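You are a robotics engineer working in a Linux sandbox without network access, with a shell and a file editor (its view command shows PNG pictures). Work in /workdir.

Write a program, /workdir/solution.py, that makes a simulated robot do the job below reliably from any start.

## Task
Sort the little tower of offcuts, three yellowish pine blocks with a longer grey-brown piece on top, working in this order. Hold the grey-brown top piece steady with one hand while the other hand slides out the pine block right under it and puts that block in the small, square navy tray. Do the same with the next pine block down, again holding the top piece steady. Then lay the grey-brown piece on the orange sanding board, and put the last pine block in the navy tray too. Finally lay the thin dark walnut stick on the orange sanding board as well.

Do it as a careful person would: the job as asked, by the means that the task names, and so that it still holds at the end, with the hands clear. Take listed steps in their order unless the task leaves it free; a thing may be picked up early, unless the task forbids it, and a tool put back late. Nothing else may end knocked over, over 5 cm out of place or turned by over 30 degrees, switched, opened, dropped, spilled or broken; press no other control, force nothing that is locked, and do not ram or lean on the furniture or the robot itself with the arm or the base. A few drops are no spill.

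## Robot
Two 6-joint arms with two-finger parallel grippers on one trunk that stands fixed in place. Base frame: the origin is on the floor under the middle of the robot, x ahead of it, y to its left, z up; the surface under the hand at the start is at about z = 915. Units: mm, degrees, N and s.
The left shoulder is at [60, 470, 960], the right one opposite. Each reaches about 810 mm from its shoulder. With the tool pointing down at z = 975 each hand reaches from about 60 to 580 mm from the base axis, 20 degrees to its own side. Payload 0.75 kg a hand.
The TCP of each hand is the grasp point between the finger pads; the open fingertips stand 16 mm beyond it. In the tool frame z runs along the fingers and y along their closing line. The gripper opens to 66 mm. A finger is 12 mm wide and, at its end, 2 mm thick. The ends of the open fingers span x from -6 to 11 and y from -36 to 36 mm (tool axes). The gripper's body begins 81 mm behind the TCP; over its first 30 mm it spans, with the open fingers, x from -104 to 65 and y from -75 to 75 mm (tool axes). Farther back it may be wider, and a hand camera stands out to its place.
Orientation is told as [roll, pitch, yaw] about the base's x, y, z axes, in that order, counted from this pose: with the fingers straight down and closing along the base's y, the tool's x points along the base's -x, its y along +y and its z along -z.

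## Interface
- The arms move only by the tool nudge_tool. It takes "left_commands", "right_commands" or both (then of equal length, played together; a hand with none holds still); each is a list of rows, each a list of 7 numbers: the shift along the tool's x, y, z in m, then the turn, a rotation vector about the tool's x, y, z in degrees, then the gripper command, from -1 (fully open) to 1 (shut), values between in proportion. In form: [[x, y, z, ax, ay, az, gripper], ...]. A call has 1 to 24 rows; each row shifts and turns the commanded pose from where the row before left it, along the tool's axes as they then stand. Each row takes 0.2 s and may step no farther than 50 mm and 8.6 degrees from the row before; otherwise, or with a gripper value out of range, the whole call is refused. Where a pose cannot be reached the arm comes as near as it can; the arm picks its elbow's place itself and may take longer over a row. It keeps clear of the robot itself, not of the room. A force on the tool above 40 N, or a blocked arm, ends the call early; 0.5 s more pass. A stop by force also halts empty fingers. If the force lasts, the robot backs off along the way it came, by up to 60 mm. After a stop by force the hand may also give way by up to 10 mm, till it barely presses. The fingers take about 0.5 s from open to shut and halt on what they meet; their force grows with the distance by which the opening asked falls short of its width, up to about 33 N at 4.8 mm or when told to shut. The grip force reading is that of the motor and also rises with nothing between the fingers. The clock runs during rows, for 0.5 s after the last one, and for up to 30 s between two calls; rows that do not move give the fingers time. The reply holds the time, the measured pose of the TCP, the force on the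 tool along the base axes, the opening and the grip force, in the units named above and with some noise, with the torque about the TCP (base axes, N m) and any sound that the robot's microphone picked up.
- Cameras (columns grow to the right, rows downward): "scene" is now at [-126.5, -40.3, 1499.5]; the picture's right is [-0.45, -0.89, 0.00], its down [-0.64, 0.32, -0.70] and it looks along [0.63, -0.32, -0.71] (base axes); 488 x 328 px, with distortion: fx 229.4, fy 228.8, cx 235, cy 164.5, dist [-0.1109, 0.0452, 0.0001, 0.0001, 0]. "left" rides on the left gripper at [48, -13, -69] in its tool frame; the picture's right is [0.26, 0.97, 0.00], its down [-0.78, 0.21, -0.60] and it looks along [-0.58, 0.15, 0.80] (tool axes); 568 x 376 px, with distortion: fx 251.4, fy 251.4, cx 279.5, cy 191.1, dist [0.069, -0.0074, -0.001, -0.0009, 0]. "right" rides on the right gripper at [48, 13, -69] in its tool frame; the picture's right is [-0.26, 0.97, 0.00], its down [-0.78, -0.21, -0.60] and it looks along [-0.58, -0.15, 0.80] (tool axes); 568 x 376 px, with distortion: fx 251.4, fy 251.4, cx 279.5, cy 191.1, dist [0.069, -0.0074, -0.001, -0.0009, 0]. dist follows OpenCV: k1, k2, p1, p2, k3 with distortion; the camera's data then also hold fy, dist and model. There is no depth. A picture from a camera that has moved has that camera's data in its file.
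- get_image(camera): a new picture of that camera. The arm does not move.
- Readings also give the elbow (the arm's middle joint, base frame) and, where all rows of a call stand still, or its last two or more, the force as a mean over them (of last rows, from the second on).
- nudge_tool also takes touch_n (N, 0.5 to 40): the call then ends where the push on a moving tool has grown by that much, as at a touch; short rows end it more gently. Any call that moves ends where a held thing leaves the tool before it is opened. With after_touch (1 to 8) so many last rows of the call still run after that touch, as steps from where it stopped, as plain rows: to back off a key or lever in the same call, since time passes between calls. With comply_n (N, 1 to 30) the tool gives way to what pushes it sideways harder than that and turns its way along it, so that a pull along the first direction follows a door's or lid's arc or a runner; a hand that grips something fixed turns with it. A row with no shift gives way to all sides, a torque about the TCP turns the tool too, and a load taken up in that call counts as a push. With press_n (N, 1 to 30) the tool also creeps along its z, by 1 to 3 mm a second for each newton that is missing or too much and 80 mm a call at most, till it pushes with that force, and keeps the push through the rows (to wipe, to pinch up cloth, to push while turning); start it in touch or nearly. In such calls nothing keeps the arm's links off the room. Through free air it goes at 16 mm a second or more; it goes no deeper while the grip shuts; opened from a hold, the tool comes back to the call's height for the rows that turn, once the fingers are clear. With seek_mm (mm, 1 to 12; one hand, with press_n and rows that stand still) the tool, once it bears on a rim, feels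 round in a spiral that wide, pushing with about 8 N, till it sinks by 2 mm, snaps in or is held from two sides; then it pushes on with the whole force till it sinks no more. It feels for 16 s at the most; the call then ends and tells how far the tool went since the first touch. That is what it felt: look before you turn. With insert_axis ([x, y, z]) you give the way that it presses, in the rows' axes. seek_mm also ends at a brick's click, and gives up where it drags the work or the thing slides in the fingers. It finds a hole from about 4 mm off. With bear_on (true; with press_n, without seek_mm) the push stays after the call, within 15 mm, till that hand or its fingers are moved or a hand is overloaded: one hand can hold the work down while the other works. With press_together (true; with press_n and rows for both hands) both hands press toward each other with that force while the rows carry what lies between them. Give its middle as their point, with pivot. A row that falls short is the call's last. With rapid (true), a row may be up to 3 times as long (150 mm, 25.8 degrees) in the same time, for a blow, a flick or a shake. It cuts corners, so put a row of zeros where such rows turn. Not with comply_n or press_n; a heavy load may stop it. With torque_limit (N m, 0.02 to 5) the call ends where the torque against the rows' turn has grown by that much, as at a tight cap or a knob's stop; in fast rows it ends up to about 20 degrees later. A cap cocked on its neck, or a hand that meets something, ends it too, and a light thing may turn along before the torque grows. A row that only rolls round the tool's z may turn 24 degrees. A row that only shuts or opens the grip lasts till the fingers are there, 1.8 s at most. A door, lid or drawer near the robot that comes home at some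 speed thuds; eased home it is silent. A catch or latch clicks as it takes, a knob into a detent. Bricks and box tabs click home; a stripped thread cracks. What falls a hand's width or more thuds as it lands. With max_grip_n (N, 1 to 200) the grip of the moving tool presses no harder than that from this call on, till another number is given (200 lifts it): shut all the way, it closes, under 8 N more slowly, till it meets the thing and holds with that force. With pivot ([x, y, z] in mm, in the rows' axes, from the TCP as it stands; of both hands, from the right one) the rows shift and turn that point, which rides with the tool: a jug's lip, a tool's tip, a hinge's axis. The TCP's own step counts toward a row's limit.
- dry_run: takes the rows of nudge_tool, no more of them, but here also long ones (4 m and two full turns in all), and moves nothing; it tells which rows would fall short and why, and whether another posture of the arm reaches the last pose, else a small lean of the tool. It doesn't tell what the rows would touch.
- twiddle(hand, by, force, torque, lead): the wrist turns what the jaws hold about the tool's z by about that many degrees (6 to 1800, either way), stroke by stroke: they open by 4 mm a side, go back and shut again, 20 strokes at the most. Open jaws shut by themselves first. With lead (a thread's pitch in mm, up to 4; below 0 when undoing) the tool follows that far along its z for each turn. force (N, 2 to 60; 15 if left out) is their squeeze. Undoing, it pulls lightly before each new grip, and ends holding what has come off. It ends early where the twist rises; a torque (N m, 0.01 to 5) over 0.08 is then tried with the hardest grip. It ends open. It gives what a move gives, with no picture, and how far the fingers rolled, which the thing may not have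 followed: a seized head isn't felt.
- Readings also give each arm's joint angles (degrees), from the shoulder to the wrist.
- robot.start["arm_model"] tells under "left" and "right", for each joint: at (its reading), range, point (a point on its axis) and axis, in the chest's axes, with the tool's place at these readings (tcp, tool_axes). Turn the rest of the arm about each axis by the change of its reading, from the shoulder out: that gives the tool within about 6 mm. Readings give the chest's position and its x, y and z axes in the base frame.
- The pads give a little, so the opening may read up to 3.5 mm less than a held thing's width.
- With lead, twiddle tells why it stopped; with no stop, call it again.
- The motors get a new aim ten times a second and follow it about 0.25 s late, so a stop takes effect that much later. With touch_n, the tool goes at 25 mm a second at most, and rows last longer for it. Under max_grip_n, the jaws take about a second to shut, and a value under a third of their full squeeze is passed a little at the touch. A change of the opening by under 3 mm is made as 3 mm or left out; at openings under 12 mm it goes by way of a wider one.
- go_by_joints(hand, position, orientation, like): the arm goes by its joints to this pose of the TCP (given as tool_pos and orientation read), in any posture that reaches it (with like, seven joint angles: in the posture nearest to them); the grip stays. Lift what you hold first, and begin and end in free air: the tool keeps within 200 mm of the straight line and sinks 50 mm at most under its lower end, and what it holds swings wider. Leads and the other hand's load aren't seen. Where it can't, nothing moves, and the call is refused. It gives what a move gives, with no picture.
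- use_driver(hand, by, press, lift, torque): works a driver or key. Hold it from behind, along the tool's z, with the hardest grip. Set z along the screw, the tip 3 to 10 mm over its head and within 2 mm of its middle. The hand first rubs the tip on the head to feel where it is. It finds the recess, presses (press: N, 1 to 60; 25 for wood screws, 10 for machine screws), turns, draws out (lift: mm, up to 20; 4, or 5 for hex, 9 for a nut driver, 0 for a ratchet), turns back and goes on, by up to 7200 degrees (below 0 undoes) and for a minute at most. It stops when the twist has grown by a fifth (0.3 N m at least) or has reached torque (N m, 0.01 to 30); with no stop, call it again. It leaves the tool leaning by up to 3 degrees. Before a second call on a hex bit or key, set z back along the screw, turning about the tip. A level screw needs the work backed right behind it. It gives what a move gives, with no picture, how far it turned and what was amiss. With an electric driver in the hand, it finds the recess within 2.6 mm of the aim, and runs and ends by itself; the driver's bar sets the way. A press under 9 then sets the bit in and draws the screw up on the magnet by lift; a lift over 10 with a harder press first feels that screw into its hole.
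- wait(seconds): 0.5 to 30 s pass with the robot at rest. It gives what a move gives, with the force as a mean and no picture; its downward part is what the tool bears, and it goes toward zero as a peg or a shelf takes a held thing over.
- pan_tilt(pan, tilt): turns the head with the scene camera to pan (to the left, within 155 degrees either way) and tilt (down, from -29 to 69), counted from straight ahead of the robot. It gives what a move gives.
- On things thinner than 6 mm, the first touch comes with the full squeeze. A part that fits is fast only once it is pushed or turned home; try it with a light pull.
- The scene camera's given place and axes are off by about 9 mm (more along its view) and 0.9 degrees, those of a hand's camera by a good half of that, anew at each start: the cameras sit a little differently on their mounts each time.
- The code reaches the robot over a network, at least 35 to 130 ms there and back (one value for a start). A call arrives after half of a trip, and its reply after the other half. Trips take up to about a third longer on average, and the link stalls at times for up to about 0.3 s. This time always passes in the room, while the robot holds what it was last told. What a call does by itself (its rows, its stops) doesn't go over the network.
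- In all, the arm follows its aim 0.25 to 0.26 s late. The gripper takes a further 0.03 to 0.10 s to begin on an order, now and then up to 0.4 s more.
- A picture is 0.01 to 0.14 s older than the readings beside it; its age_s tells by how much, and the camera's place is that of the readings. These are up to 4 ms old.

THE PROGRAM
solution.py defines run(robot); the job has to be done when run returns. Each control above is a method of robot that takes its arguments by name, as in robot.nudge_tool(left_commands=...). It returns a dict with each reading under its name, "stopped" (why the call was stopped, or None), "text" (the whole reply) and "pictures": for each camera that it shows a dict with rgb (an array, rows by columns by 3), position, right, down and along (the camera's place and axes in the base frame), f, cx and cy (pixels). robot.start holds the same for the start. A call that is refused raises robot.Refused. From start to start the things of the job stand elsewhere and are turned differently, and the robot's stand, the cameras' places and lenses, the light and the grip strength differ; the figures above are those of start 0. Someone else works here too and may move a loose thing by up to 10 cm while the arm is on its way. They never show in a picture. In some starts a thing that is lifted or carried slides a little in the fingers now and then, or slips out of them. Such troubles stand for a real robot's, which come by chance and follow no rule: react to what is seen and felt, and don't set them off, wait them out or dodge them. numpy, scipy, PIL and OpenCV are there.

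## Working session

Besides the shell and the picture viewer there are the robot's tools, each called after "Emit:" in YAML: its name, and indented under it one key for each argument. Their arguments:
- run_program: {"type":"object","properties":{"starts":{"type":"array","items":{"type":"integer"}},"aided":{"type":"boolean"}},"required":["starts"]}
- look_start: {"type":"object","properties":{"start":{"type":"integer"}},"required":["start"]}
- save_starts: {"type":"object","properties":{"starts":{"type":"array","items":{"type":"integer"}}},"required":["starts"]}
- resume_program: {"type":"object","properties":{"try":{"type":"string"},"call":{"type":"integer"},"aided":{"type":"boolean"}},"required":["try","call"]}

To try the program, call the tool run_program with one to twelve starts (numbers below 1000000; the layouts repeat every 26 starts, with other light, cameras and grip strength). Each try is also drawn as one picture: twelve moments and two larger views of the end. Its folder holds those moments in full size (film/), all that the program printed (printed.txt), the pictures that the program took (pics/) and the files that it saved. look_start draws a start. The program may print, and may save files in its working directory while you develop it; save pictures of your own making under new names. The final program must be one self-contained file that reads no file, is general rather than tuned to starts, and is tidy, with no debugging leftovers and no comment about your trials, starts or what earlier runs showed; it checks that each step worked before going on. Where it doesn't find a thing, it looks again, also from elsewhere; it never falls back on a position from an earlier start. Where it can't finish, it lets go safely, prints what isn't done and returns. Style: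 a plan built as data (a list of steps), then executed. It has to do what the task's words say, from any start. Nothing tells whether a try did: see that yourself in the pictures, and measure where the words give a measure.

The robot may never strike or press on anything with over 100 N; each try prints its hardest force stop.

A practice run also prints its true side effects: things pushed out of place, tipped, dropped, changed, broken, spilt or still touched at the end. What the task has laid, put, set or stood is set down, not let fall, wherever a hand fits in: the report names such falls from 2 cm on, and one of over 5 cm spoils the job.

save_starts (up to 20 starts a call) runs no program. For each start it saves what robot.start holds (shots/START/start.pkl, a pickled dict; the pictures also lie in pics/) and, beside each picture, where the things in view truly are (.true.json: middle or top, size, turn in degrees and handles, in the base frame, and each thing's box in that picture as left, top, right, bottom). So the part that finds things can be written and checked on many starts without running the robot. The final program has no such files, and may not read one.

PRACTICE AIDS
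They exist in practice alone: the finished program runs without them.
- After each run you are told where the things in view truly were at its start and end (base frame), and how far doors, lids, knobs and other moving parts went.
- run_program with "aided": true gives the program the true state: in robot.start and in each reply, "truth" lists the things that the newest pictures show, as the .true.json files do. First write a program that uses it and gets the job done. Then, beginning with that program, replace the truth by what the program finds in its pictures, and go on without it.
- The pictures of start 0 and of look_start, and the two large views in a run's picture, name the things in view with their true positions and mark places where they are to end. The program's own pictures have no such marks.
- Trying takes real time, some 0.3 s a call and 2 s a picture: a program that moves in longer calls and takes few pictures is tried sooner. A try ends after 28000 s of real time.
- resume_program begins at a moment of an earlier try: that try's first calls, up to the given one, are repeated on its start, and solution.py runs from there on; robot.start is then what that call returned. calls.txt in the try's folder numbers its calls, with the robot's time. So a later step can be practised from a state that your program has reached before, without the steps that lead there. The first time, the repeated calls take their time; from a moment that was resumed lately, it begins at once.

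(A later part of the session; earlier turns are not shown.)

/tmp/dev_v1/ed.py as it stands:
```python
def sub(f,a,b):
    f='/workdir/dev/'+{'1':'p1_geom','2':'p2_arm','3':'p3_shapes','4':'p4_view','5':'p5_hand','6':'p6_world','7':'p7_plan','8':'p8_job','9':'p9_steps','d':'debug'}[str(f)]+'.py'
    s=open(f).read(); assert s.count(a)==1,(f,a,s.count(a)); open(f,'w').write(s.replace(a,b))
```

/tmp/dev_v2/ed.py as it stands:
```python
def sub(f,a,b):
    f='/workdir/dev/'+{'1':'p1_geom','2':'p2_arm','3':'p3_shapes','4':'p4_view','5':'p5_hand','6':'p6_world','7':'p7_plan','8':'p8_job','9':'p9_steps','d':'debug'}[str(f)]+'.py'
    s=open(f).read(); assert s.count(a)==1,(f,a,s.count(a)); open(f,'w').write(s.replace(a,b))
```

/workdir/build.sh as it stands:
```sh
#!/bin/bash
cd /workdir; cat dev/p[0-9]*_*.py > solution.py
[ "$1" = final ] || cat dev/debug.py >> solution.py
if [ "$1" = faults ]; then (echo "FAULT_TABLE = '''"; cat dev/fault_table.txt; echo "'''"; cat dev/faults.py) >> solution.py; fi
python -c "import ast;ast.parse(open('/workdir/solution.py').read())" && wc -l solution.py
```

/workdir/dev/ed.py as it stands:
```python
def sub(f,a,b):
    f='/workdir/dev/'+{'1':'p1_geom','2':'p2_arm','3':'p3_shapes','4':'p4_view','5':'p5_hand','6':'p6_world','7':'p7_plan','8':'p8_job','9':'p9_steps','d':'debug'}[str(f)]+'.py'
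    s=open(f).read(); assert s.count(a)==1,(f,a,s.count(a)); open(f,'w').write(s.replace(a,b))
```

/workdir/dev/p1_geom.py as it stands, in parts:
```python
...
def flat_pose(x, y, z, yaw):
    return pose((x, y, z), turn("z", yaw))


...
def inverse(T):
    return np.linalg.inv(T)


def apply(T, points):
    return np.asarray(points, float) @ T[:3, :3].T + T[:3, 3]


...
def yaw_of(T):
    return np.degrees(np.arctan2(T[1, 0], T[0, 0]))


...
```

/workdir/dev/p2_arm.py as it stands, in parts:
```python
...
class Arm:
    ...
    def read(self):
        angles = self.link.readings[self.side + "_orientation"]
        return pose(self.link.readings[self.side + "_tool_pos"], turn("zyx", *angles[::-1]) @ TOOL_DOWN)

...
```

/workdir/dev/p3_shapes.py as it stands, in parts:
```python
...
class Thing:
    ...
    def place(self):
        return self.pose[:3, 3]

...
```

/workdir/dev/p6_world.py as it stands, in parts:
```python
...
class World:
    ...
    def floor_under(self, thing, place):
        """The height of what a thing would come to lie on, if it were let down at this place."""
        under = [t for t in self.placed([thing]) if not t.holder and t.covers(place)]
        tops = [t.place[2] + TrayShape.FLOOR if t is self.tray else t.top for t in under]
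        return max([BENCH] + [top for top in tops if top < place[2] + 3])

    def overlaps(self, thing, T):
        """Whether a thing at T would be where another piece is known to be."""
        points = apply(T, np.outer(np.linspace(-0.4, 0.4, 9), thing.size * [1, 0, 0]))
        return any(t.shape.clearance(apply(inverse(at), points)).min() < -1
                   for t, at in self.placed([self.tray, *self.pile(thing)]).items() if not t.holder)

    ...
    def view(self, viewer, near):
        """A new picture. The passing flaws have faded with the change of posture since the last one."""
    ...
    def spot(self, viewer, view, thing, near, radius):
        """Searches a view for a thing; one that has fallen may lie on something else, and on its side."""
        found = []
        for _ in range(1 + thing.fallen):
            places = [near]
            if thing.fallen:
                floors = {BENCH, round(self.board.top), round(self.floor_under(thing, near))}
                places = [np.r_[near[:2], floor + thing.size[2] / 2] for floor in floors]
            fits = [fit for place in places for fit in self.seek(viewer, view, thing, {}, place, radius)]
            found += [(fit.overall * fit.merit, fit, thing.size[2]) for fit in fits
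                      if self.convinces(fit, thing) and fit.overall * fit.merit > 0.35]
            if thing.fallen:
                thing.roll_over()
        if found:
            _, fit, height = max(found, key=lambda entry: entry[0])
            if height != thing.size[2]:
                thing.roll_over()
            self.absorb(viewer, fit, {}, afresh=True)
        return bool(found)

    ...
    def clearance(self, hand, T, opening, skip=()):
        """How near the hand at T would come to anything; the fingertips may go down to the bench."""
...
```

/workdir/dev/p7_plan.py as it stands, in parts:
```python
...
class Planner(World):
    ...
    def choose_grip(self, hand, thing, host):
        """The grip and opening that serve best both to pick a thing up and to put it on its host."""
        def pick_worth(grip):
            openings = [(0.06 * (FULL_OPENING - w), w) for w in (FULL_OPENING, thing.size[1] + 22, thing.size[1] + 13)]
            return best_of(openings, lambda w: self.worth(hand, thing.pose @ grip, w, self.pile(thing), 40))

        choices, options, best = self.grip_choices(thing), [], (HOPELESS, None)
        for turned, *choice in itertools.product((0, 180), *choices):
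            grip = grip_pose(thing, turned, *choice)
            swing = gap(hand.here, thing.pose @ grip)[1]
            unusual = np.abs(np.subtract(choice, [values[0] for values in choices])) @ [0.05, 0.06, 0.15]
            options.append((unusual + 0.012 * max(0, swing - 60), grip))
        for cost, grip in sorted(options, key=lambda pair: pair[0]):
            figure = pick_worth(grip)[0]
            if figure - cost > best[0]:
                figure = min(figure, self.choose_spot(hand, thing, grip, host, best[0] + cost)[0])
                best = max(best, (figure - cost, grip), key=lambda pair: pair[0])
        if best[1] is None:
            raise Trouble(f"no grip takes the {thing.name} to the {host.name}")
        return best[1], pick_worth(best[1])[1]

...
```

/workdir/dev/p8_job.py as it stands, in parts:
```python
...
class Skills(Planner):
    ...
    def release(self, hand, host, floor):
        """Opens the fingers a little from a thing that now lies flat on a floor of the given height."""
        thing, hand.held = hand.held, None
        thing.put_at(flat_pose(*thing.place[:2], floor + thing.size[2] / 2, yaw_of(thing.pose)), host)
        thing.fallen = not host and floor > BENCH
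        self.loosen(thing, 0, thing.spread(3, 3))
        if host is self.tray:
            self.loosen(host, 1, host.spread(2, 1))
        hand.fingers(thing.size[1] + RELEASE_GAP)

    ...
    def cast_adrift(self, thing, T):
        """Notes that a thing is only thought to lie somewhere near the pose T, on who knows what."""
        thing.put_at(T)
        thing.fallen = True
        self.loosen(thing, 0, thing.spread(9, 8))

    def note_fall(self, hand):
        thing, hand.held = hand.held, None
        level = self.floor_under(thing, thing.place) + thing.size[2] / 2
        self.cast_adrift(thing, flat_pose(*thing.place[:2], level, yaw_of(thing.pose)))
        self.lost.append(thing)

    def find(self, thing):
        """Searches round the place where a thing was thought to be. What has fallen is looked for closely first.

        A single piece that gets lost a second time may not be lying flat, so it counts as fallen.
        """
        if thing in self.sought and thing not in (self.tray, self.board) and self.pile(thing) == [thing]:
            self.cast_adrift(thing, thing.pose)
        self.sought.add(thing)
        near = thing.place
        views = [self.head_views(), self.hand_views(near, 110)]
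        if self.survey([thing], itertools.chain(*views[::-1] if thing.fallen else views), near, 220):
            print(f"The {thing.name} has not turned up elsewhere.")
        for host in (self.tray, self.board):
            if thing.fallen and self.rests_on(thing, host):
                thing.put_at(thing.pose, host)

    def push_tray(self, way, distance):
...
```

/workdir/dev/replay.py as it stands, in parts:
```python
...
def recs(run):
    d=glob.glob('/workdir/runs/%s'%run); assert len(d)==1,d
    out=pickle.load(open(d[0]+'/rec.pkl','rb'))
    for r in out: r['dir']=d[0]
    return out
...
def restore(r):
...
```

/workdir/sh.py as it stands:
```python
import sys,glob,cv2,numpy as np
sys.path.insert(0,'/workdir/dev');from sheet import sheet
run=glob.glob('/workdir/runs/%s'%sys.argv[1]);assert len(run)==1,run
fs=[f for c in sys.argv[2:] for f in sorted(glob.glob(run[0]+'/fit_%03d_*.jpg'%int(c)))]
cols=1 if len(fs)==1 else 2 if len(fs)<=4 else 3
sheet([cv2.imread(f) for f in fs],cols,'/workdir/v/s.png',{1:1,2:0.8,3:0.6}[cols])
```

Emit:
run_program:
  starts: [0,1,17,3,4,6,9,10]
  aided: true

```text
start 0: the program ran to its end; ended at 532 s after 332 calls; force stops 0; side effects: none; picture: runs/018_start0/film.png
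truly, at the start (base frame, mm): grey offcut middle [370.0, -50.0, 966.0], turned -90.0 degrees; pine offcut middle [370.0, -50.0, 951.0], turned -90.0 degrees; pine offcut middle [370.0, -50.0, 934.0], turned -90.0 degrees; orange sanding board middle [550.0, -256.0, 924.0], turned -119.0 degrees; pine offcut middle [370.0, -50.0, 921.0], turned -90.0 degrees; short walnut trim middle [282.0, -185.0, 920.0], turned 79.0 degrees; drill chuck middle [422.0, 542.0, 1100.0], turned to 0.0 degrees (shut 0.0, open 360.0); trim router middle [350.0, 676.0, 1071.0], turned -78.0 degrees; router switch middle [297.0, 682.0, 1023.0], slid to 0.0 (shut 0.0, open 12.0); cordless drill middle [501.0, 584.0, 1048.0], turned 28.0 degrees; pack two release button middle [463.0, 564.0, 948.0], slid to -0.0 (shut 0.0, open 4.0); battery pack middle [350.0, 676.0, 940.0], turned -78.0 degrees; thin side template middle [410.0, 292.0, 919.0], turned -94.0 degrees; battery pack middle [510.0, 589.0, 940.0], turned 28.0 degrees; brad nailer middle [659.0, 490.0, 1072.0], turned 115.0 degrees; nailer trigger middle [660.0, 488.0, 1081.0], slid to -0.0 (shut 0.0, open 7.0)
truly, at the end (base frame, mm): grey offcut middle [561.0, -229.0, 939.0], turned 159.0 degrees; pine offcut middle [547.0, 22.0, 928.0], turned -79.0 degrees; pine offcut middle [549.0, 26.0, 944.0], turned -43.0 degrees; orange sanding board middle [550.0, -256.0, 924.0], turned -119.0 degrees; pine offcut middle [550.0, 27.0, 958.0], turned -42.0 degrees; short walnut trim middle [531.0, -292.0, 938.0], turned -21.0 degrees; drill chuck middle [422.0, 542.0, 1100.0], turned to 0.0 degrees (shut 0.0, open 360.0); drill trigger middle [483.0, 574.0, 1055.0], slid to -0.0 (shut 0.0, open 8.0); thin side template middle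 [410.0, 292.0, 919.0], turned -94.0 degrees; trim router middle [350.0, 676.0, 1071.0], turned -78.0 degrees; cordless drill middle [501.0, 584.0, 1048.0], turned 28.0 degrees; pack two release button middle [463.0, 564.0, 948.0], slid to -0.0 (shut 0.0, open 4.0); battery pack middle [350.0, 676.0, 940.0], turned -78.0 degrees; battery pack middle [510.0, 589.0, 940.0], turned 28.0 degrees; brad nailer middle [659.0, 490.0, 1072.0], turned 115.0 degrees; nailer trigger middle [660.0, 488.0, 1081.0], slid to -0.0 (shut 0.0, open 7.0)
truly, parts that move: drill chuck turns from 0 (shut) to 360 (open) degrees: 0 at the start, 0 to 0 on the way, 0 at the end; router switch slides from 0 (shut) to 12 (open) mm: 0 at the start, 0 to 0 on the way, 0 at the end; pack two release button slides from 0 (shut) to 4 (open) mm: -0 at the start, -0 to -0 on the way, -0 at the end; nailer trigger slides from 0 (shut) to 7 (open) mm: -0 at the start, -0 to -0 on the way, -0 at the end; drill trigger slides from 0 (shut) to 8 (open) mm: -0 at the start, -0 to -0 on the way, -0 at the end; nailer safety nose slides from 0 (shut) to 6 (open) mm: -0 at the start, -0 to -0 on the way, -0 at the end; pack three release button slides from 0 (shut) to 4 (open) mm: -0 at the start, -0 to -0 on the way, -0 at the end
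Setback: the top pine block has slipped from the left hand.
The job is done.

start 1: the program ran to its end; ended at 544 s after 346 calls; force stops 0; side effects: none; picture: runs/018_start1/film.png
truly, at the start (base frame, mm): grey offcut middle [370.0, 50.0, 966.0], turned -90.0 degrees; pine offcut middle [370.0, 50.0, 951.0], turned -90.0 degrees; small navy tray top [518.0, 129.0, 918.0], turned -167.0 degrees; pine offcut middle [370.0, 50.0, 934.0], turned -90.0 degrees; orange sanding board middle [557.0, -156.0, 924.0], turned -14.0 degrees; pine offcut middle [370.0, 50.0, 921.0], turned -90.0 degrees; short walnut trim middle [394.0, -275.0, 920.0], turned 43.0 degrees; small navy tray middle [518.0, 129.0, 942.0], turned -167.0 degrees; thin side template middle [410.0, 392.0, 919.0], turned -94.0 degrees
truly, at the end (base frame, mm): grey offcut middle [532.0, -144.0, 939.0], turned -118.0 degrees; pine offcut middle [529.0, 129.0, 928.0], turned -24.0 degrees; small navy tray top [528.0, 130.0, 918.0], turned -167.0 degrees; pine offcut middle [530.0, 130.0, 944.0], turned -48.0 degrees; orange sanding board middle [557.0, -156.0, 924.0], turned -14.0 degrees; pine offcut middle [530.0, 131.0, 958.0], turned -36.0 degrees; short walnut trim middle [581.0, -195.0, 938.0], turned 47.0 degrees; thin side template middle [410.0, 392.0, 919.0], turned -94.0 degrees
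truly, parts that move: nailer safety nose slides from 0 (shut) to 6 (open) mm: -0 at the start, -0 to -0 on the way, -0 at the end; pack three release button slides from 0 (shut) to 4 (open) mm: -0 at the start, -0 to -0 on the way, -0 at the end; drill chuck turns from 0 (shut) to 360 (open) degrees: 0 at the start, 0 to 0 on the way, 0 at the end; drill trigger slides from 0 (shut) to 8 (open) mm: -0 at the start, -0 to -0 on the way, -0 at the end; pack two release button slides from 0 (shut) to 4 (open) mm: -0 at the start, -0 to -0 on the way, -0 at the end; nailer trigger slides from 0 (shut) to 7 (open) mm: -0 at the start, -0 to -0 on the way, -0 at the end
Setback: the grey-brown piece has slipped from the right hand.
The job is done.

start 17: the program ran to its end; ended at 529 s after 330 calls; force stops 0; side effects: pine offcut was dropped, not set down; pine offcut was let fall 10 cm into its place; picture: runs/018_start17/film.png
truly, at the start (base frame, mm): grey offcut middle [420.0, 100.0, 966.0], turned -90.0 degrees; pine offcut middle [420.0, 100.0, 951.0], turned -90.0 degrees; pine offcut middle [420.0, 100.0, 934.0], turned -90.0 degrees; orange sanding board middle [655.0, -100.0, 924.0], turned 74.0 degrees; pine offcut middle [420.0, 100.0, 921.0], turned -90.0 degrees; short walnut trim middle [426.0, -15.0, 920.0], turned 20.0 degrees; small navy tray middle [599.0, 170.0, 942.0], turned 90.0 degrees; thin side template middle [460.0, 442.0, 919.0], turned -94.0 degrees
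truly, at the end (base frame, mm): grey offcut middle [637.0, -91.0, 939.0], turned -163.0 degrees; pine offcut middle [600.0, 169.0, 928.0], turned -47.0 degrees; small navy tray top [599.0, 170.0, 918.0], turned 90.0 degrees; pine offcut middle [598.0, 167.0, 944.0], turned -25.0 degrees; orange sanding board middle [655.0, -100.0, 924.0], turned 74.0 degrees; pine offcut middle [603.0, 213.0, 938.0], turned -2.0 degrees; short walnut trim middle [426.0, -15.0, 920.0], turned 20.0 degrees; thin side template middle [460.0, 442.0, 919.0], turned -94.0 degrees
truly, parts that move: drill chuck turns from 0 (shut) to 360 (open) degrees: 0 at the start, 0 to 0 on the way, 0 at the end; nailer safety nose slides from 0 (shut) to 6 (open) mm: -0 at the start, -0 to -0 on the way, -0 at the end; pack three release button slides from 0 (shut) to 4 (open) mm: -0 at the start, -0 to -0 on the way, -0 at the end; nailer trigger slides from 0 (shut) to 7 (open) mm: -0 at the start, -0 to -0 on the way, -0 at the end; drill trigger slides from 0 (shut) to 8 (open) mm: -0 at the start, -0 to -0 on the way, -0 at the end; pack two release button slides from 0 (shut) to 4 (open) mm: -0 at the start, -0 to -0 on the way, -0 at the end
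Setback: the bottom pine block has slipped from the left hand.
Setback: the left camera does not show the bottom pine block where it should be.
Setback: no grip takes the bottom pine block to the navy tray.
Setback: no grip takes the bottom pine block to the navy tray.
Setback: no grip takes the bottom pine block to the navy tray.
Setback: no grip takes the bottom pine block to the navy tray.
Setback: no grip takes the bottom pine block to the navy tray.
Setback: no grip takes the bottom pine block to the navy tray.
Setback: no grip takes the bottom pine block to the navy tray.
Setback: no grip takes the bottom pine block to the navy tray.
Setback: no grip takes the bottom pine block to the navy tray.
Setback: no grip takes the bottom pine block to the navy tray.
Setback: no grip takes the bottom pine block to the navy tray.
Setback: no grip takes the bottom pine block to the navy tray.
Setback: no grip takes the bottom pine block to the navy tray.
Not done: put the bottom pine block in the tray; lay the walnut stick on the board

start 3: the program ran to its end; ended at 532 s after 233 calls; force stops 0; side effects: none; picture: runs/018_start3/film.png
truly, at the start (base frame, mm): grey offcut middle [420.0, 0.0, 966.0], turned -90.0 degrees; pine offcut middle [420.0, 0.0, 951.0], turned -90.0 degrees; pine offcut middle [420.0, 0.0, 934.0], turned -90.0 degrees; orange sanding board middle [651.0, -159.0, 924.0], turned 38.0 degrees; pine offcut middle [420.0, 0.0, 921.0], turned -90.0 degrees; short walnut trim middle [459.0, -321.0, 920.0], turned -44.0 degrees; drill chuck middle [472.0, 592.0, 1100.0], turned to 0.0 degrees (shut 0.0, open 360.0); router switch middle [347.0, 732.0, 1023.0], slid to 0.0 (shut 0.0, open 12.0); trim router middle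 [400.0, 726.0, 1071.0], turned -78.0 degrees; thin side template middle [460.0, 342.0, 919.0], turned -94.0 degrees; cordless drill middle [551.0, 634.0, 1048.0], turned 28.0 degrees; pack two release button middle [513.0, 614.0, 948.0], slid to -0.0 (shut 0.0, open 4.0); battery pack middle [400.0, 726.0, 940.0], turned -78.0 degrees; battery pack middle [560.0, 639.0, 940.0], turned 28.0 degrees; brad nailer middle [709.0, 540.0, 1072.0], turned 115.0 degrees; nailer trigger middle [710.0, 538.0, 1081.0], slid to -0.0 (shut 0.0, open 7.0)
truly, at the end (base frame, mm): grey offcut middle [421.0, -6.0, 934.0], turned -90.0 degrees; pine offcut middle [673.0, 86.0, 928.0], turned -32.0 degrees; pine offcut middle [422.0, 96.0, 922.0], turned -89.0 degrees; orange sanding board middle [651.0, -159.0, 924.0], turned 38.0 degrees; pine offcut middle [420.0, 0.0, 921.0], turned -90.0 degrees; short walnut trim middle [459.0, -321.0, 920.0], turned -44.0 degrees; thin side template middle [460.0, 342.0, 919.0], turned -94.0 degrees; drill trigger middle [533.0, 624.0, 1055.0], slid to -0.0 (shut 0.0, open 8.0); pack two release button middle [513.0, 614.0, 948.0], slid to -0.0 (shut 0.0, open 4.0); cordless drill middle [551.0, 634.0, 1048.0], turned 28.0 degrees
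truly, parts that move: drill chuck turns from 0 (shut) to 360 (open) degrees: 0 at the start, 0 to 0 on the way, 0 at the end; router switch slides from 0 (shut) to 12 (open) mm: 0 at the start, 0 to 0 on the way, 0 at the end; pack two release button slides from 0 (shut) to 4 (open) mm: -0 at the start, -0 to -0 on the way, -0 at the end; nailer trigger slides from 0 (shut) to 7 (open) mm: -0 at the start, -0 to -0 on the way, -0 at the end; drill trigger slides from 0 (shut) to 8 (open) mm: -0 at the start, -0 to -0 on the way, -0 at the end; nailer safety nose slides from 0 (shut) to 6 (open) mm: -0 at the start, -0 to -0 on the way, -0 at the end; pack three release button slides from 0 (shut) to 4 (open) mm: -0 at the start, -0 to -0 on the way, -0 at the end
Setback: no grip takes the middle pine block to the navy tray.
Setback: no grip takes the middle pine block to the navy tray.
Setback: no grip takes the middle pine block to the navy tray.
Setback: no grip takes the middle pine block to the navy tray.
Setback: no grip takes the middle pine block to the navy tray.
Setback: no grip takes the middle pine block to the navy tray.
Setback: no grip takes the middle pine block to the navy tray.
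Setback: no grip takes the middle pine block to the navy tray.
Setback: no grip takes the middle pine block to the navy tray.
Setback: no grip takes the middle pine block to the navy tray.
Setback: no grip takes the middle pine block to the navy tray.
Setback: no grip takes the middle pine block to the navy tray.
Setback: no grip takes the middle pine block to the navy tray.
Setback: no grip takes the middle pine block to the navy tray.
Setback: no grip takes the middle pine block to the navy tray.
Not done: put the middle pine block in the tray; lay the grey-brown piece on the board; put the bottom pine block in the tray; lay the walnut stick on the board

start 4: the program ran to its end; ended at 575 s after 356 calls; force stops 0; side effects: none; picture: runs/018_start4/film.png
truly, at the start (base frame, mm): grey offcut middle [370.0, -50.0, 966.0], turned -90.0 degrees; pine offcut middle [370.0, -50.0, 951.0], turned -90.0 degrees; small navy tray top [494.0, 33.0, 918.0], turned 89.0 degrees; pine offcut middle [370.0, -50.0, 934.0], turned -90.0 degrees; orange sanding board middle [538.0, -190.0, 924.0], turned -27.0 degrees; pine offcut middle [370.0, -50.0, 921.0], turned -90.0 degrees; short walnut trim middle [338.0, -289.0, 920.0], turned -140.0 degrees; drill chuck middle [422.0, 542.0, 1100.0], turned to 0.0 degrees (shut 0.0, open 360.0); trim router middle [350.0, 676.0, 1071.0], turned -78.0 degrees; router switch middle [297.0, 682.0, 1023.0], slid to 0.0 (shut 0.0, open 12.0); cordless drill middle [501.0, 584.0, 1048.0], turned 28.0 degrees; pack two release button middle [463.0, 564.0, 948.0], slid to -0.0 (shut 0.0, open 4.0); battery pack middle [350.0, 676.0, 940.0], turned -78.0 degrees; thin side template middle [410.0, 292.0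, 919.0], turned -94.0 degrees; battery pack middle [510.0, 589.0, 940.0], turned 28.0 degrees; brad nailer middle [659.0, 490.0, 1072.0], turned 115.0 degrees
truly, at the end (base frame, mm): grey offcut middle [515.0, -178.0, 939.0], turned -121.0 degrees; pine offcut middle [518.0, 38.0, 928.0], turned -50.0 degrees; pine offcut middle [519.0, 38.0, 944.0], turned -62.0 degrees; orange sanding board middle [538.0, -190.0, 924.0], turned -27.0 degrees; pine offcut middle [518.0, 37.0, 958.0], turned -44.0 degrees; short walnut trim middle [575.0, -211.0, 938.0], turned -120.0 degrees; drill chuck middle [422.0, 542.0, 1100.0], turned to 0.0 degrees (shut 0.0, open 360.0); drill trigger middle [483.0, 574.0, 1055.0], slid to -0.0 (shut 0.0, open 8.0); thin side template middle [410.0, 292.0, 919.0], turned -94.0 degrees; trim router middle [350.0, 676.0, 1071.0], turned -78.0 degrees; cordless drill middle [501.0, 584.0, 1048.0], turned 28.0 degrees; pack two release button middle [463.0, 564.0, 948.0], slid to -0.0 (shut 0.0, open 4.0); battery pack middle [350.0, 676.0, 940.0], turned -78.0 degrees; battery pack middle [510.0, 589.0, 940.0], turned 28.0 degrees; brad nailer middle [659.0, 490.0, 1072.0], turned 115.0 degrees; nailer trigger middle [660.0, 488.0, 1081.0], slid to -0.0 (shut 0.0, open 7.0)
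truly, parts that move: drill chuck turns from 0 (shut) to 360 (open) degrees: 0 at the start, 0 to 0 on the way, 0 at the end; router switch slides from 0 (shut) to 12 (open) mm: 0 at the start, 0 to 0 on the way, 0 at the end; pack two release button slides from 0 (shut) to 4 (open) mm: -0 at the start, -0 to -0 on the way, -0 at the end; drill trigger slides from 0 (shut) to 8 (open) mm: -0 at the start, -0 to -0 on the way, -0 at the end; nailer safety nose slides from 0 (shut) to 6 (open) mm: -0 at the start, -0 to -0 on the way, -0 at the end; pack three release button slides from 0 (shut) to 4 (open) mm: -0 at the start, -0 to -0 on the way, -0 at the end; nailer trigger slides from 0 (shut) to 7 (open) mm: -0 at the start, -0 to -0 on the way, -0 at the end
Setback: the middle pine block has slipped from the left hand.
Setback: the right camera does not show the sanding board where it should be.
The job is done.

start 6: the program ran to its end; ended at 598 s after 357 calls; force stops 0; side effects: none; picture: runs/018_start6/film.png
truly, at the start (base frame, mm): grey offcut middle [370.0, -50.0, 966.0], turned -90.0 degrees; pine offcut middle [370.0, -50.0, 951.0], turned -90.0 degrees; small navy tray top [469.0, 32.0, 918.0], turned -180.0 degrees; pine offcut middle [370.0, -50.0, 934.0], turned -90.0 degrees; orange sanding board middle [517.0, -211.0, 924.0], turned 163.0 degrees; pine offcut middle [370.0, -50.0, 921.0], turned -90.0 degrees; short walnut trim middle [348.0, -318.0, 920.0], turned 104.0 degrees; drill chuck middle [422.0, 542.0, 1100.0], turned to 0.0 degrees (shut 0.0, open 360.0); drill trigger middle [483.0, 574.0, 1055.0], slid to -0.0 (shut 0.0, open 8.0); trim router middle [350.0, 676.0, 1071.0], turned -78.0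 degrees; router switch middle [297.0, 682.0, 1023.0], slid to 0.0 (shut 0.0, open 12.0); cordless drill middle [501.0, 584.0, 1048.0], turned 28.0 degrees; pack two release button middle [463.0, 564.0, 948.0], slid to -0.0 (shut 0.0, open 4.0); battery pack middle [350.0, 676.0, 940.0], turned -78.0 degrees; thin side template middle [410.0, 292.0, 919.0], turned -94.0 degrees; battery pack middle [510.0, 589.0, 940.0], turned 28.0 degrees
truly, at the end (base frame, mm): grey offcut middle [493.0, -196.0, 939.0], turned -120.0 degrees; pine offcut middle [508.0, 25.0, 928.0], turned 6.0 degrees; small navy tray top [503.0, 28.0, 918.0], turned -176.0 degrees; pine offcut middle [510.0, 25.0, 944.0], turned -50.0 degrees; orange sanding board middle [517.0, -211.0, 924.0], turned 163.0 degrees; pine offcut middle [509.0, 25.0, 958.0], turned -45.0 degrees; short walnut trim middle [556.0, -232.0, 938.0], turned -121.0 degrees; drill chuck middle [422.0, 542.0, 1100.0], turned to 0.0 degrees (shut 0.0, open 360.0); thin side template middle [410.0, 292.0, 919.0], turned -94.0 degrees; trim router middle [350.0, 676.0, 1071.0], turned -78.0 degrees; cordless drill middle [501.0, 584.0, 1048.0], turned 28.0 degrees; pack two release button middle [463.0, 564.0, 948.0], slid to -0.0 (shut 0.0, open 4.0); battery pack middle [350.0, 676.0, 940.0], turned -78.0 degrees; battery pack middle [510.0, 589.0, 940.0], turned 28.0 degrees; brad nailer middle [659.0, 490.0, 1072.0], turned 115.0 degrees
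truly, parts that move: drill chuck turns from 0 (shut) to 360 (open) degrees: 0 at the start, 0 to 0 on the way, 0 at the end; drill trigger slides from 0 (shut) to 8 (open) mm: -0 at the start, -0 to -0 on the way, -0 at the end; router switch slides from 0 (shut) to 12 (open) mm: 0 at the start, 0 to 0 on the way, 0 at the end; pack two release button slides from 0 (shut) to 4 (open) mm: -0 at the start, -0 to -0 on the way, -0 at the end; nailer trigger slides from 0 (shut) to 7 (open) mm: -0 at the start, -0 to -0 on the way, -0 at the end; nailer safety nose slides from 0 (shut) to 6 (open) mm: -0 at the start, -0 to -0 on the way, -0 at the end; pack three release button slides from 0 (shut) to 4 (open) mm: -0 at the start, -0 to -0 on the way, -0 at the end
Setback: the grey-brown piece has slipped from the right hand.
Setback: the bottom pine block has slipped from the left hand.
The job is done.

start 9: the program ran to its end; ended at 604 s after 337 calls; force stops 0; side effects: none; picture: runs/018_start9/film.png
truly, at the start (base frame, mm): grey offcut middle [370.0, -50.0, 966.0], turned -90.0 degrees; pine offcut middle [370.0, -50.0, 951.0], turned -90.0 degrees; small navy tray top [549.0, -43.0, 918.0], turned 175.0 degrees; pine offcut middle [370.0, -50.0, 934.0], turned -90.0 degrees; orange sanding board middle [603.0, -256.0, 924.0], turned 146.0 degrees; pine offcut middle [370.0, -50.0, 921.0], turned -90.0 degrees; short walnut trim middle [392.0, -277.0, 920.0], turned -103.0 degrees; drill chuck middle [422.0, 542.0, 1100.0], turned to 0.0 degrees (shut 0.0, open 360.0); trim router middle [350.0, 676.0, 1071.0], turned -78.0 degrees; router switch middle [297.0, 682.0, 1023.0], slid to 0.0 (shut 0.0, open 12.0); cordless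 drill middle [501.0, 584.0, 1048.0], turned 28.0 degrees; pack two release button middle [463.0, 564.0, 948.0], slid to -0.0 (shut 0.0, open 4.0); battery pack middle [350.0, 676.0, 940.0], turned -78.0 degrees; thin side template middle [410.0, 292.0, 919.0], turned -94.0 degrees; battery pack middle [510.0, 589.0, 940.0], turned 28.0 degrees; brad nailer middle [659.0, 490.0, 1072.0], turned 115.0 degrees
truly, at the end (base frame, mm): grey offcut middle [582.0, -239.0, 939.0], turned -129.0 degrees; pine offcut middle [547.0, -49.0, 928.0], turned -41.0 degrees; pine offcut middle [549.0, -50.0, 944.0], turned -29.0 degrees; orange sanding board middle [603.0, -256.0, 924.0], turned 146.0 degrees; pine offcut middle [551.0, -49.0, 958.0], turned -46.0 degrees; short walnut trim middle [635.0, -286.0, 938.0], turned 37.0 degrees; thin side template middle [410.0, 292.0, 919.0], turned -94.0 degrees; cordless drill middle [501.0, 584.0, 1048.0], turned 28.0 degrees; pack two release button middle [463.0, 564.0, 948.0], slid to -0.0 (shut 0.0, open 4.0); battery pack middle [350.0, 676.0, 940.0], turned -78.0 degrees; battery pack middle [510.0, 589.0, 940.0], turned 28.0 degrees; brad nailer middle [659.0, 490.0, 1072.0], turned 115.0 degrees; nailer trigger middle [660.0, 488.0, 1081.0], slid to -0.0 (shut 0.0, open 7.0)
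truly, parts that move: drill chuck turns from 0 (shut) to 360 (open) degrees: 0 at the start, 0 to 0 on the way, 0 at the end; router switch slides from 0 (shut) to 12 (open) mm: 0 at the start, 0 to 0 on the way, 0 at the end; pack two release button slides from 0 (shut) to 4 (open) mm: -0 at the start, -0 to -0 on the way, -0 at the end; drill trigger slides from 0 (shut) to 8 (open) mm: -0 at the start, -0 to -0 on the way, -0 at the end; nailer safety nose slides from 0 (shut) to 6 (open) mm: -0 at the start, -0 to -0 on the way, -0 at the end; nailer trigger slides from 0 (shut) to 7 (open) mm: -0 at the start, -0 to -0 on the way, -0 at the end; pack three release button slides from 0 (shut) to 4 (open) mm: -0 at the start, -0 to -0 on the way, -0 at the end
Setback: the walnut stick has slipped from the right hand.
The job is done.

start 10: the program ran to its end; ended at 532 s after 333 calls; force stops 0; side effects: none; picture: runs/018_start10/film.png
truly, at the start (base frame, mm): grey offcut middle [370.0, -50.0, 966.0], turned -90.0 degrees; pine offcut middle [370.0, -50.0, 951.0], turned -90.0 degrees; small navy tray top [519.0, 25.0, 918.0], turned 102.0 degrees; pine offcut middle [370.0, -50.0, 934.0], turned -90.0 degrees; orange sanding board middle [509.0, -239.0, 924.0], turned -127.0 degrees; pine offcut middle [370.0, -50.0, 921.0], turned -90.0 degrees; short walnut trim middle [293.0, -373.0, 920.0], turned 152.0 degrees; drill chuck middle [422.0, 542.0, 1100.0], turned to 0.0 degrees (shut 0.0, open 360.0); trim router middle [350.0, 676.0, 1071.0], turned -78.0 degrees; router switch middle [297.0, 682.0, 1023.0], slid to 0.0 (shut 0.0, open 12.0); cordless drill middle [501.0, 584.0, 1048.0], turned 28.0 degrees; pack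 two release button middle [463.0, 564.0, 948.0], slid to -0.0 (shut 0.0, open 4.0); battery pack middle [350.0, 676.0, 940.0], turned -78.0 degrees; thin side template middle [410.0, 292.0, 919.0], turned -94.0 degrees; battery pack middle [510.0, 589.0, 940.0], turned 28.0 degrees; brad nailer middle [659.0, 490.0, 1072.0], turned 115.0 degrees
truly, at the end (base frame, mm): grey offcut middle [526.0, -214.0, 939.0], turned 148.0 degrees; pine offcut middle [521.0, 23.0, 928.0], turned -74.0 degrees; small navy tray top [519.0, 25.0, 918.0], turned 102.0 degrees; pine offcut middle [524.0, 28.0, 944.0], turned -43.0 degrees; orange sanding board middle [509.0, -239.0, 924.0], turned -127.0 degrees; pine offcut middle [523.0, 29.0, 958.0], turned -49.0 degrees; short walnut trim middle [488.0, -273.0, 938.0], turned 147.0 degrees; thin side template middle [410.0, 292.0, 919.0], turned -94.0 degrees; cordless drill middle [501.0, 584.0, 1048.0], turned 28.0 degrees; pack two release button middle [463.0, 564.0, 948.0], slid to -0.0 (shut 0.0, open 4.0); battery pack middle [510.0, 589.0, 940.0], turned 28.0 degrees
truly, parts that move: drill chuck turns from 0 (shut) to 360 (open) degrees: 0 at the start, 0 to 0 on the way, 0 at the end; router switch slides from 0 (shut) to 12 (open) mm: 0 at the start, 0 to 0 on the way, 0 at the end; pack two release button slides from 0 (shut) to 4 (open) mm: -0 at the start, -0 to -0 on the way, -0 at the end; nailer safety nose slides from 0 (shut) to 6 (open) mm: -0 at the start, -0 to -0 on the way, -0 at the end; pack three release button slides from 0 (shut) to 4 (open) mm: -0 at the start, -0 to -0 on the way, -0 at the end; drill trigger slides from 0 (shut) to 8 (open) mm: -0 at the start, -0 to -0 on the way, -0 at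 the end; nailer trigger slides from 0 (shut) to 7 (open) mm: -0 at the start, -0 to -0 on the way, -0 at the end
Setback: the middle pine block has slipped from the left hand.
Setback: the grey-brown piece has slipped from the right hand.
The job is done.
```

```bash
cd /workdir; grep -A30 "#### FAKE SLIP" runs/018_start17/log.txt | cut -c1-200 | grep -v "held\|choose_grip\|survey"| head -24; python sh.py 018_start17 $(grep -A30 "#### FAKE SLIP" runs/018_start17/log.txt | grep "spot .*True\|look" | head -4 | sed 's/^\[\([0-9]*\) .*/\1/')
```

```text
[249 381s] #### FAKE SLIP ['slip', 'bottom', 'lay:lef:nav', 0] [ 580.1  234.6 1042.2]
[251 384s] TROUBLE in lay left navy tray : the bottom pine block has slipped from the left hand
[251 384s] == take_stock
[252 386s] == note_fall left
[252 386s] == find bottom pine block
[256 390s]   spot left bottom pine block False   ['0.51/0.59', '0.50/0.51', '0.44/0.38', '0.35/0.39']
[260 397s]   spot left bottom pine block False   []
[264 402s]   spot left bottom pine block False   ['0.58/0.53', '0.90/0.21', '0.19/0.44', '0.21/0.30']
[268 409s]   spot left bottom pine block False   []
[272 414s]   spot left bottom pine block True [613.5  -2.3 933. ] -17 ['0.85/0.49', '0.76/0.43', '0.71/0.43', '0.64/0.43']
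[272 414s]   find bottom pine block [613.5  -2.3 933. ] tilt 0 host None fallen True size [85. 12. 30.]
[272 414s] == put bottom pine block navy tray
[272 414s] == pick left bottom pine block navy tray
[276 425s]  look l bottom pine block FAILED n2 q0.33 s0.36 bot0.33/47 corr 0.0 0.0 | err bot[  10.5 -215.3   -5. ] y-14.6
[276 425s] TROUBLE in pick left bottom pine block navy tray : the left camera does not show the bottom pine block where it should be
[276 425s] == take_stock
[277 427s] == find bottom pine block
[286 444s]   spot right bottom pine block False   ['0.17/0.66', '0.12/0.56', '0.09/0.65', '0.37/0.16']
[290 452s]   spot right bottom pine block False   ['0.54/0.42', '0.40/0.53', '0.30/0.53', '0.21/0.38']
[297 470s]   spot left bottom pine block False   ['0.43/0.35', '0.38/0.31', '0.41/0.22', '0.42/0.19']
[302 482s]   spot left bottom pine block True [718.4 -33.8 927.2] -15 ['0.58/0.71', '0.53/0.70', '0.61/0.57', '0.50/0.65']
[302 482s]   find bottom pine block [718.4 -33.8 927.2] tilt 21 host None fallen True size [85. 12. 30.]
[302 482s] == put bottom pine block navy tray
[302 482s] == pick left bottom pine block navy tray
```

View /workdir/v/s.png

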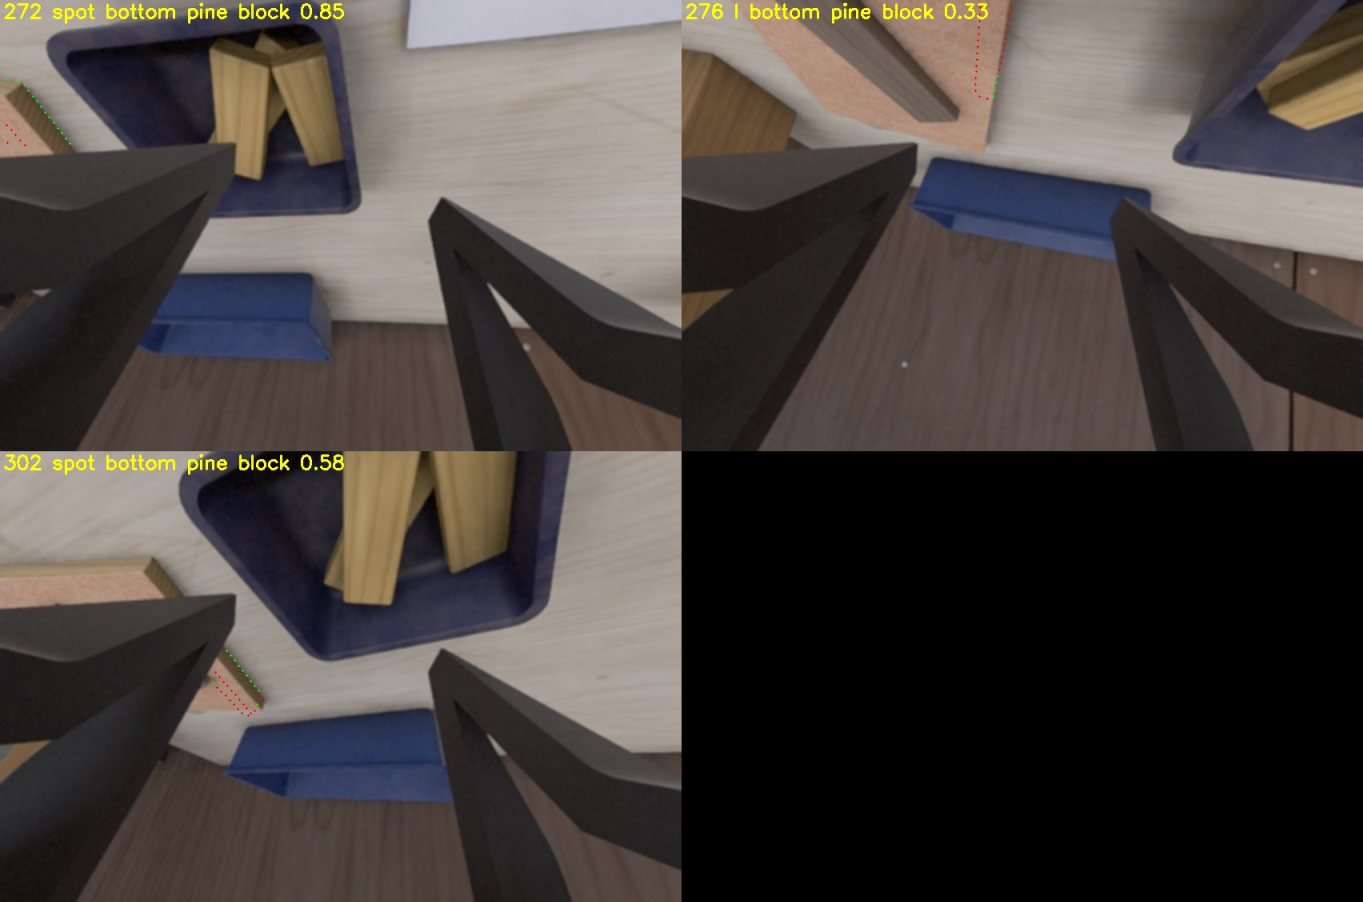

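```bash
cd /workdir; python - <<'E'
exec(open('/workdir/dev/ed.py').read())
sub(6,'''        points = apply(T, np.outer(np.linspace(-0.4, 0.4, 9), thing.size * [1, 0, 0]))
        return any(t.shape.clearance(apply(inverse(at), points)).min() < -1
''','''        core = apply(T, np.mgrid[-0.4:0.4:9j, 0:1, -0.25:0.25:3j].reshape(3, -1).T * thing.size)
        return any(t.shape.clearance(apply(inverse(at), core)).min() < -1
''')
sub(6,'and fit.overall * fit.merit > 0.35]','and fit.standing > 0.8 and fit.merit > 0.3]')
sub(7,'''        if best[1] is None:
''','''        if best[1] is None:
            self.lost += [host, thing.host or thing]
''')
sub(8,'''        thing, hand.held = hand.held, None
        level = self.floor_under(thing, thing.place) + thing.size[2] / 2
        self.cast_adrift(thing, flat_pose(*thing.place[:2], level, yaw_of(thing.pose)))
        self.lost.append(thing)
''','''        thing, hand.held = hand.held, None
        self.fell_from(thing, thing.place)
        self.lost.append(thing)
''')
sub(8,'''    def note_fall(self''','''    def fell_from(self, thing, place):
        level = self.floor_under(thing, place) + thing.size[2] / 2
        self.cast_adrift(thing, flat_pose(*place[:2], level, yaw_of(thing.pose)))

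    def note_fall(self''')
sub(8,'''            print(f"The {thing.name} has not turned up elsewhere.")
''','''            print(f"The {thing.name} has not turned up elsewhere.")
            if thing.fallen and np.linalg.norm((near - self.tray.place)[:2]) < 100:
                print("It is taken to have fallen into the tray.")
                self.fell_from(thing, self.tray.place + [0, 0, 100])
''')
E
cat > /tmp/a.py <<'E'
exec(open('/workdir/dev/replay.py').read())
for run in sys.argv[1:]:
  for r in recs(run):
    if 'near' not in r: continue
    j,h,t,loose=restore(r)
    v=j.view(h,r['near']); ok=j.spot(h,v,t,r['near'],r['radius'])
    L=[l for l in open(r['dir']+'/log.txt') if l.startswith('[%d '%r['call']) and 'spot '+r['side']+' '+t.name in l]
    if ok!=('True' in L[0]) or r['call']>30: print(run,r['call'],t.name,h.side,ok,t.place if ok else '', 'was',L[0][L[0].index(t.name)+len(t.name):][:30])
E
export OMP_NUM_THREADS=1 OPENBLAS_NUM_THREADS=1
(python /tmp/a.py 018_start17 018_start0 018_start1 018_start4 016_start200 016_start201 016_start202 016_start203 & python /tmp/a.py 018_start6 018_start9 018_start10 017_start2 017_start7 017_start18 017_start19 016_start205 016_start206 016_start207 016_start208; wait)
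```

```text
018_start17 256 bottom pine block left False  was  False   ['0.51/0.59', '0.50/0
018_start17 260 bottom pine block left False  was  False   []

018_start17 264 bottom pine block left False  was  False   ['0.58/0.53', '0.90/0
018_start17 268 bottom pine block left False  was  False   []

018_start17 272 bottom pine block left True [613.5  -2.3 933. ] was  True [613.5  -2.3 933. ] -17 
018_start17 286 bottom pine block right False  was  False   ['0.17/0.66', '0.12/0
018_start17 290 bottom pine block right False  was  False   ['0.54/0.42', '0.40/0
018_start17 297 bottom pine block left False  was  False   ['0.43/0.35', '0.38/0
018_start17 302 bottom pine block left False  was  True [718.4 -33.8 927.2] -15 
018_start0 101 top pine block left True [350.2  71.3 919.7] was  True [350.3  71.2 919.6] -70 
018_start1 148 grey-brown piece left True [375.5  38.4 946.9] was  True [375.6  38.4 946.8] -90 
018_start4 216 middle pine block left True [378.9  66.  919.6] was  True [378.9  66.  919.6] -97 
018_start4 334 sanding board scene True [ 543.7 -187.3  924. ] was  True [ 543.7 -187.3  924. ] -
018_start6 97 grey-brown piece right True [375.2 -53.8 948.5] was  True [375.1 -53.8 948.6] -89 
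018_start6 283 bottom pine block right True [381.6 -26.1 916.8] was  True [381.5 -26.1 916.8] -89 
018_start9 293 walnut stick right True [ 466.  -356.1  931.1] was  True [ 466.  -356.1  931.1] -
018_start10 179 middle pine block left True [526.  145.6 925.2] was  True [525.9 145.6 925.3] -55 
018_start10 228 grey-brown piece right True [ 447.2 -174.9  938. ] was  True [ 447.2 -174.8  938. ] 1
017_start2 99 navy tray scene True [585.3  58.6 942.5] was  True [585.2  58.5 942.5] -179
017_start2 205 grey-brown piece right True [431.5  -8.7 932.1] was  True [431.6  -8.7 932.1] -92 
017_start7 313 walnut stick right True [ 339.2 -168.9  920.8] was  True [ 339.2 -168.9  920.8] -
017_start18 227 middle pine block left True [487.3 221.3 920.9] was  True [487.3 221.3 920.9] -55 
017_start18 358 walnut stick scene True [ 375.7 -161.8  920. ] was  True [ 375.7 -161.8  920. ] -
017_start18 410 walnut stick right True [ 394.  -184.9  919.6] was  True [ 394.  -184.9  919.6] -
017_start19 108 grey-brown piece right True [370.6  41.9 944.5] was  True [370.6  41.9 944.5] -89 
```

```bash
cd /workdir; python - <<'E'
exec(open('/workdir/dev/ed.py').read())
sub(6,'np.mgrid[-0.4:0.4:9j, 0:1, -0.25:0.25:3j]','np.mgrid[-0.4:0.4:9j, -0.4:0.4:3j, -0.15:0.15:2j]')
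E
export OMP_NUM_THREADS=1 OPENBLAS_NUM_THREADS=1
(python /tmp/a.py 018_start17 018_start0 018_start1 018_start4 017_start17 & python /tmp/a.py 018_start6 018_start9 018_start10 017_start2 017_start7 017_start18 017_start19; wait) | grep . | awk '{print $1,$2,$3,$0~/True.*was +True|False.*was +False/?"same":"CHANGED "$0}' | grep -v same
grep -B3 -A8 "TROUBLE.*sanding board where" runs/018_start4/log.txt | cut -c1-180; grep -c "FAKE" runs/018_start*/log.txt; grep -h "FAKE" runs/018_start9/log.txt runs/018_start1/log.txt
```

```text
018_start17 272 bottom CHANGED 018_start17 272 bottom pine block left False  was  True [613.5  -2.3 933. ] -17 
018_start17 302 bottom CHANGED 018_start17 302 bottom pine block left False  was  True [718.4 -33.8 927.2] -15 
017_start17 264 bottom CHANGED 017_start17 264 bottom pine block left False  was  True [610.2  -6.1 938.8] -16 
017_start17 288 bottom CHANGED 017_start17 288 bottom pine block left False  was  True [563.  -39.2 937.9] 74 [
017_start17 300 bottom CHANGED 017_start17 300 bottom pine block right False  was  True [ 546.  -107.8  929.3] 7
[328 526s]   spot worth 7.0 [ 614.9 -150.4  952.9] h32.4 d54.6 r0.0 drop 0
[332 532s]    held walnut stick ['0.92'] moved [ 1.1 -0.2  0.7] [-0.   0.4 -0.1] w 10.8
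[332 532s]  look r sanding board FAILED n7 q0.02 s0.02 san0.02/74 corr 1.0 0.4 | err san[75.3 71.8 -0. ] y65.8 wal[ 5.6 -0.5  0.1] y0.3
[332 532s] TROUBLE in lay right sanding board : the right camera does not show the sanding board where it should be
[332 532s] == take_stock
[333 536s] == find sanding board
[334 536s]   spot scene sanding board True [ 543.7 -187.3  924. ] -116 ['0.99/0.79', '0.99/0.79', '0.99/0.79', '0.99/0.79']
[334 536s]   survey     bot[ 3.9  3.9 -0. ] y0.4 mid[3.  3.5 0.3] y0.1 top[ 3.9  3.1 -0.4] y0.1 gre[ 6.5  2.6 -0.6] y0.6 nav[3.7 3.1 0.5] y0.5 san[5.7 2.7 0. ] y-89.1 wal[ 5.5 -0.3
[334 536s]   find sanding board [ 543.7 -187.3  924. ] tilt 0 host None fallen False size [215. 160.  18.]
[334 536s] == put walnut stick sanding board
[334 536s] == lay right sanding board
[334 536s]   spot worth 7.3 [ 580.4 -208.   952.2] h60.4 d55.0 r-0.0 drop 0
runs/018_start0/log.txt:2
runs/018_start1/log.txt:2
runs/018_start10/log.txt:2
runs/018_start17/log.txt:1
runs/018_start3/log.txt:1
runs/018_start4/log.txt:2
runs/018_start6/log.txt:2
runs/018_start9/log.txt:2
[74 111s] #### FAKE SLIP ['slip', 'top', 'slide_out:top set_down:lef', 0] [364.1  57.4 939.6]
[286 517s] #### FAKE SLIP ['slip', 'stick', 'lay:rig:san', 0] [ 496.2 -329.2 1016.5]
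[135 210s] #### FAKE SLIP ['slip', 'grey', 'nip:mid', 0] [373.2  39.1 973.8]
[252 393s] #### FAKE MOVE ['move', 'board', 'lay:rig:san', 0, -60, 70, 20]
```

```bash
cd /workdir; ./build.sh
```

```text
2013 solution.py
```

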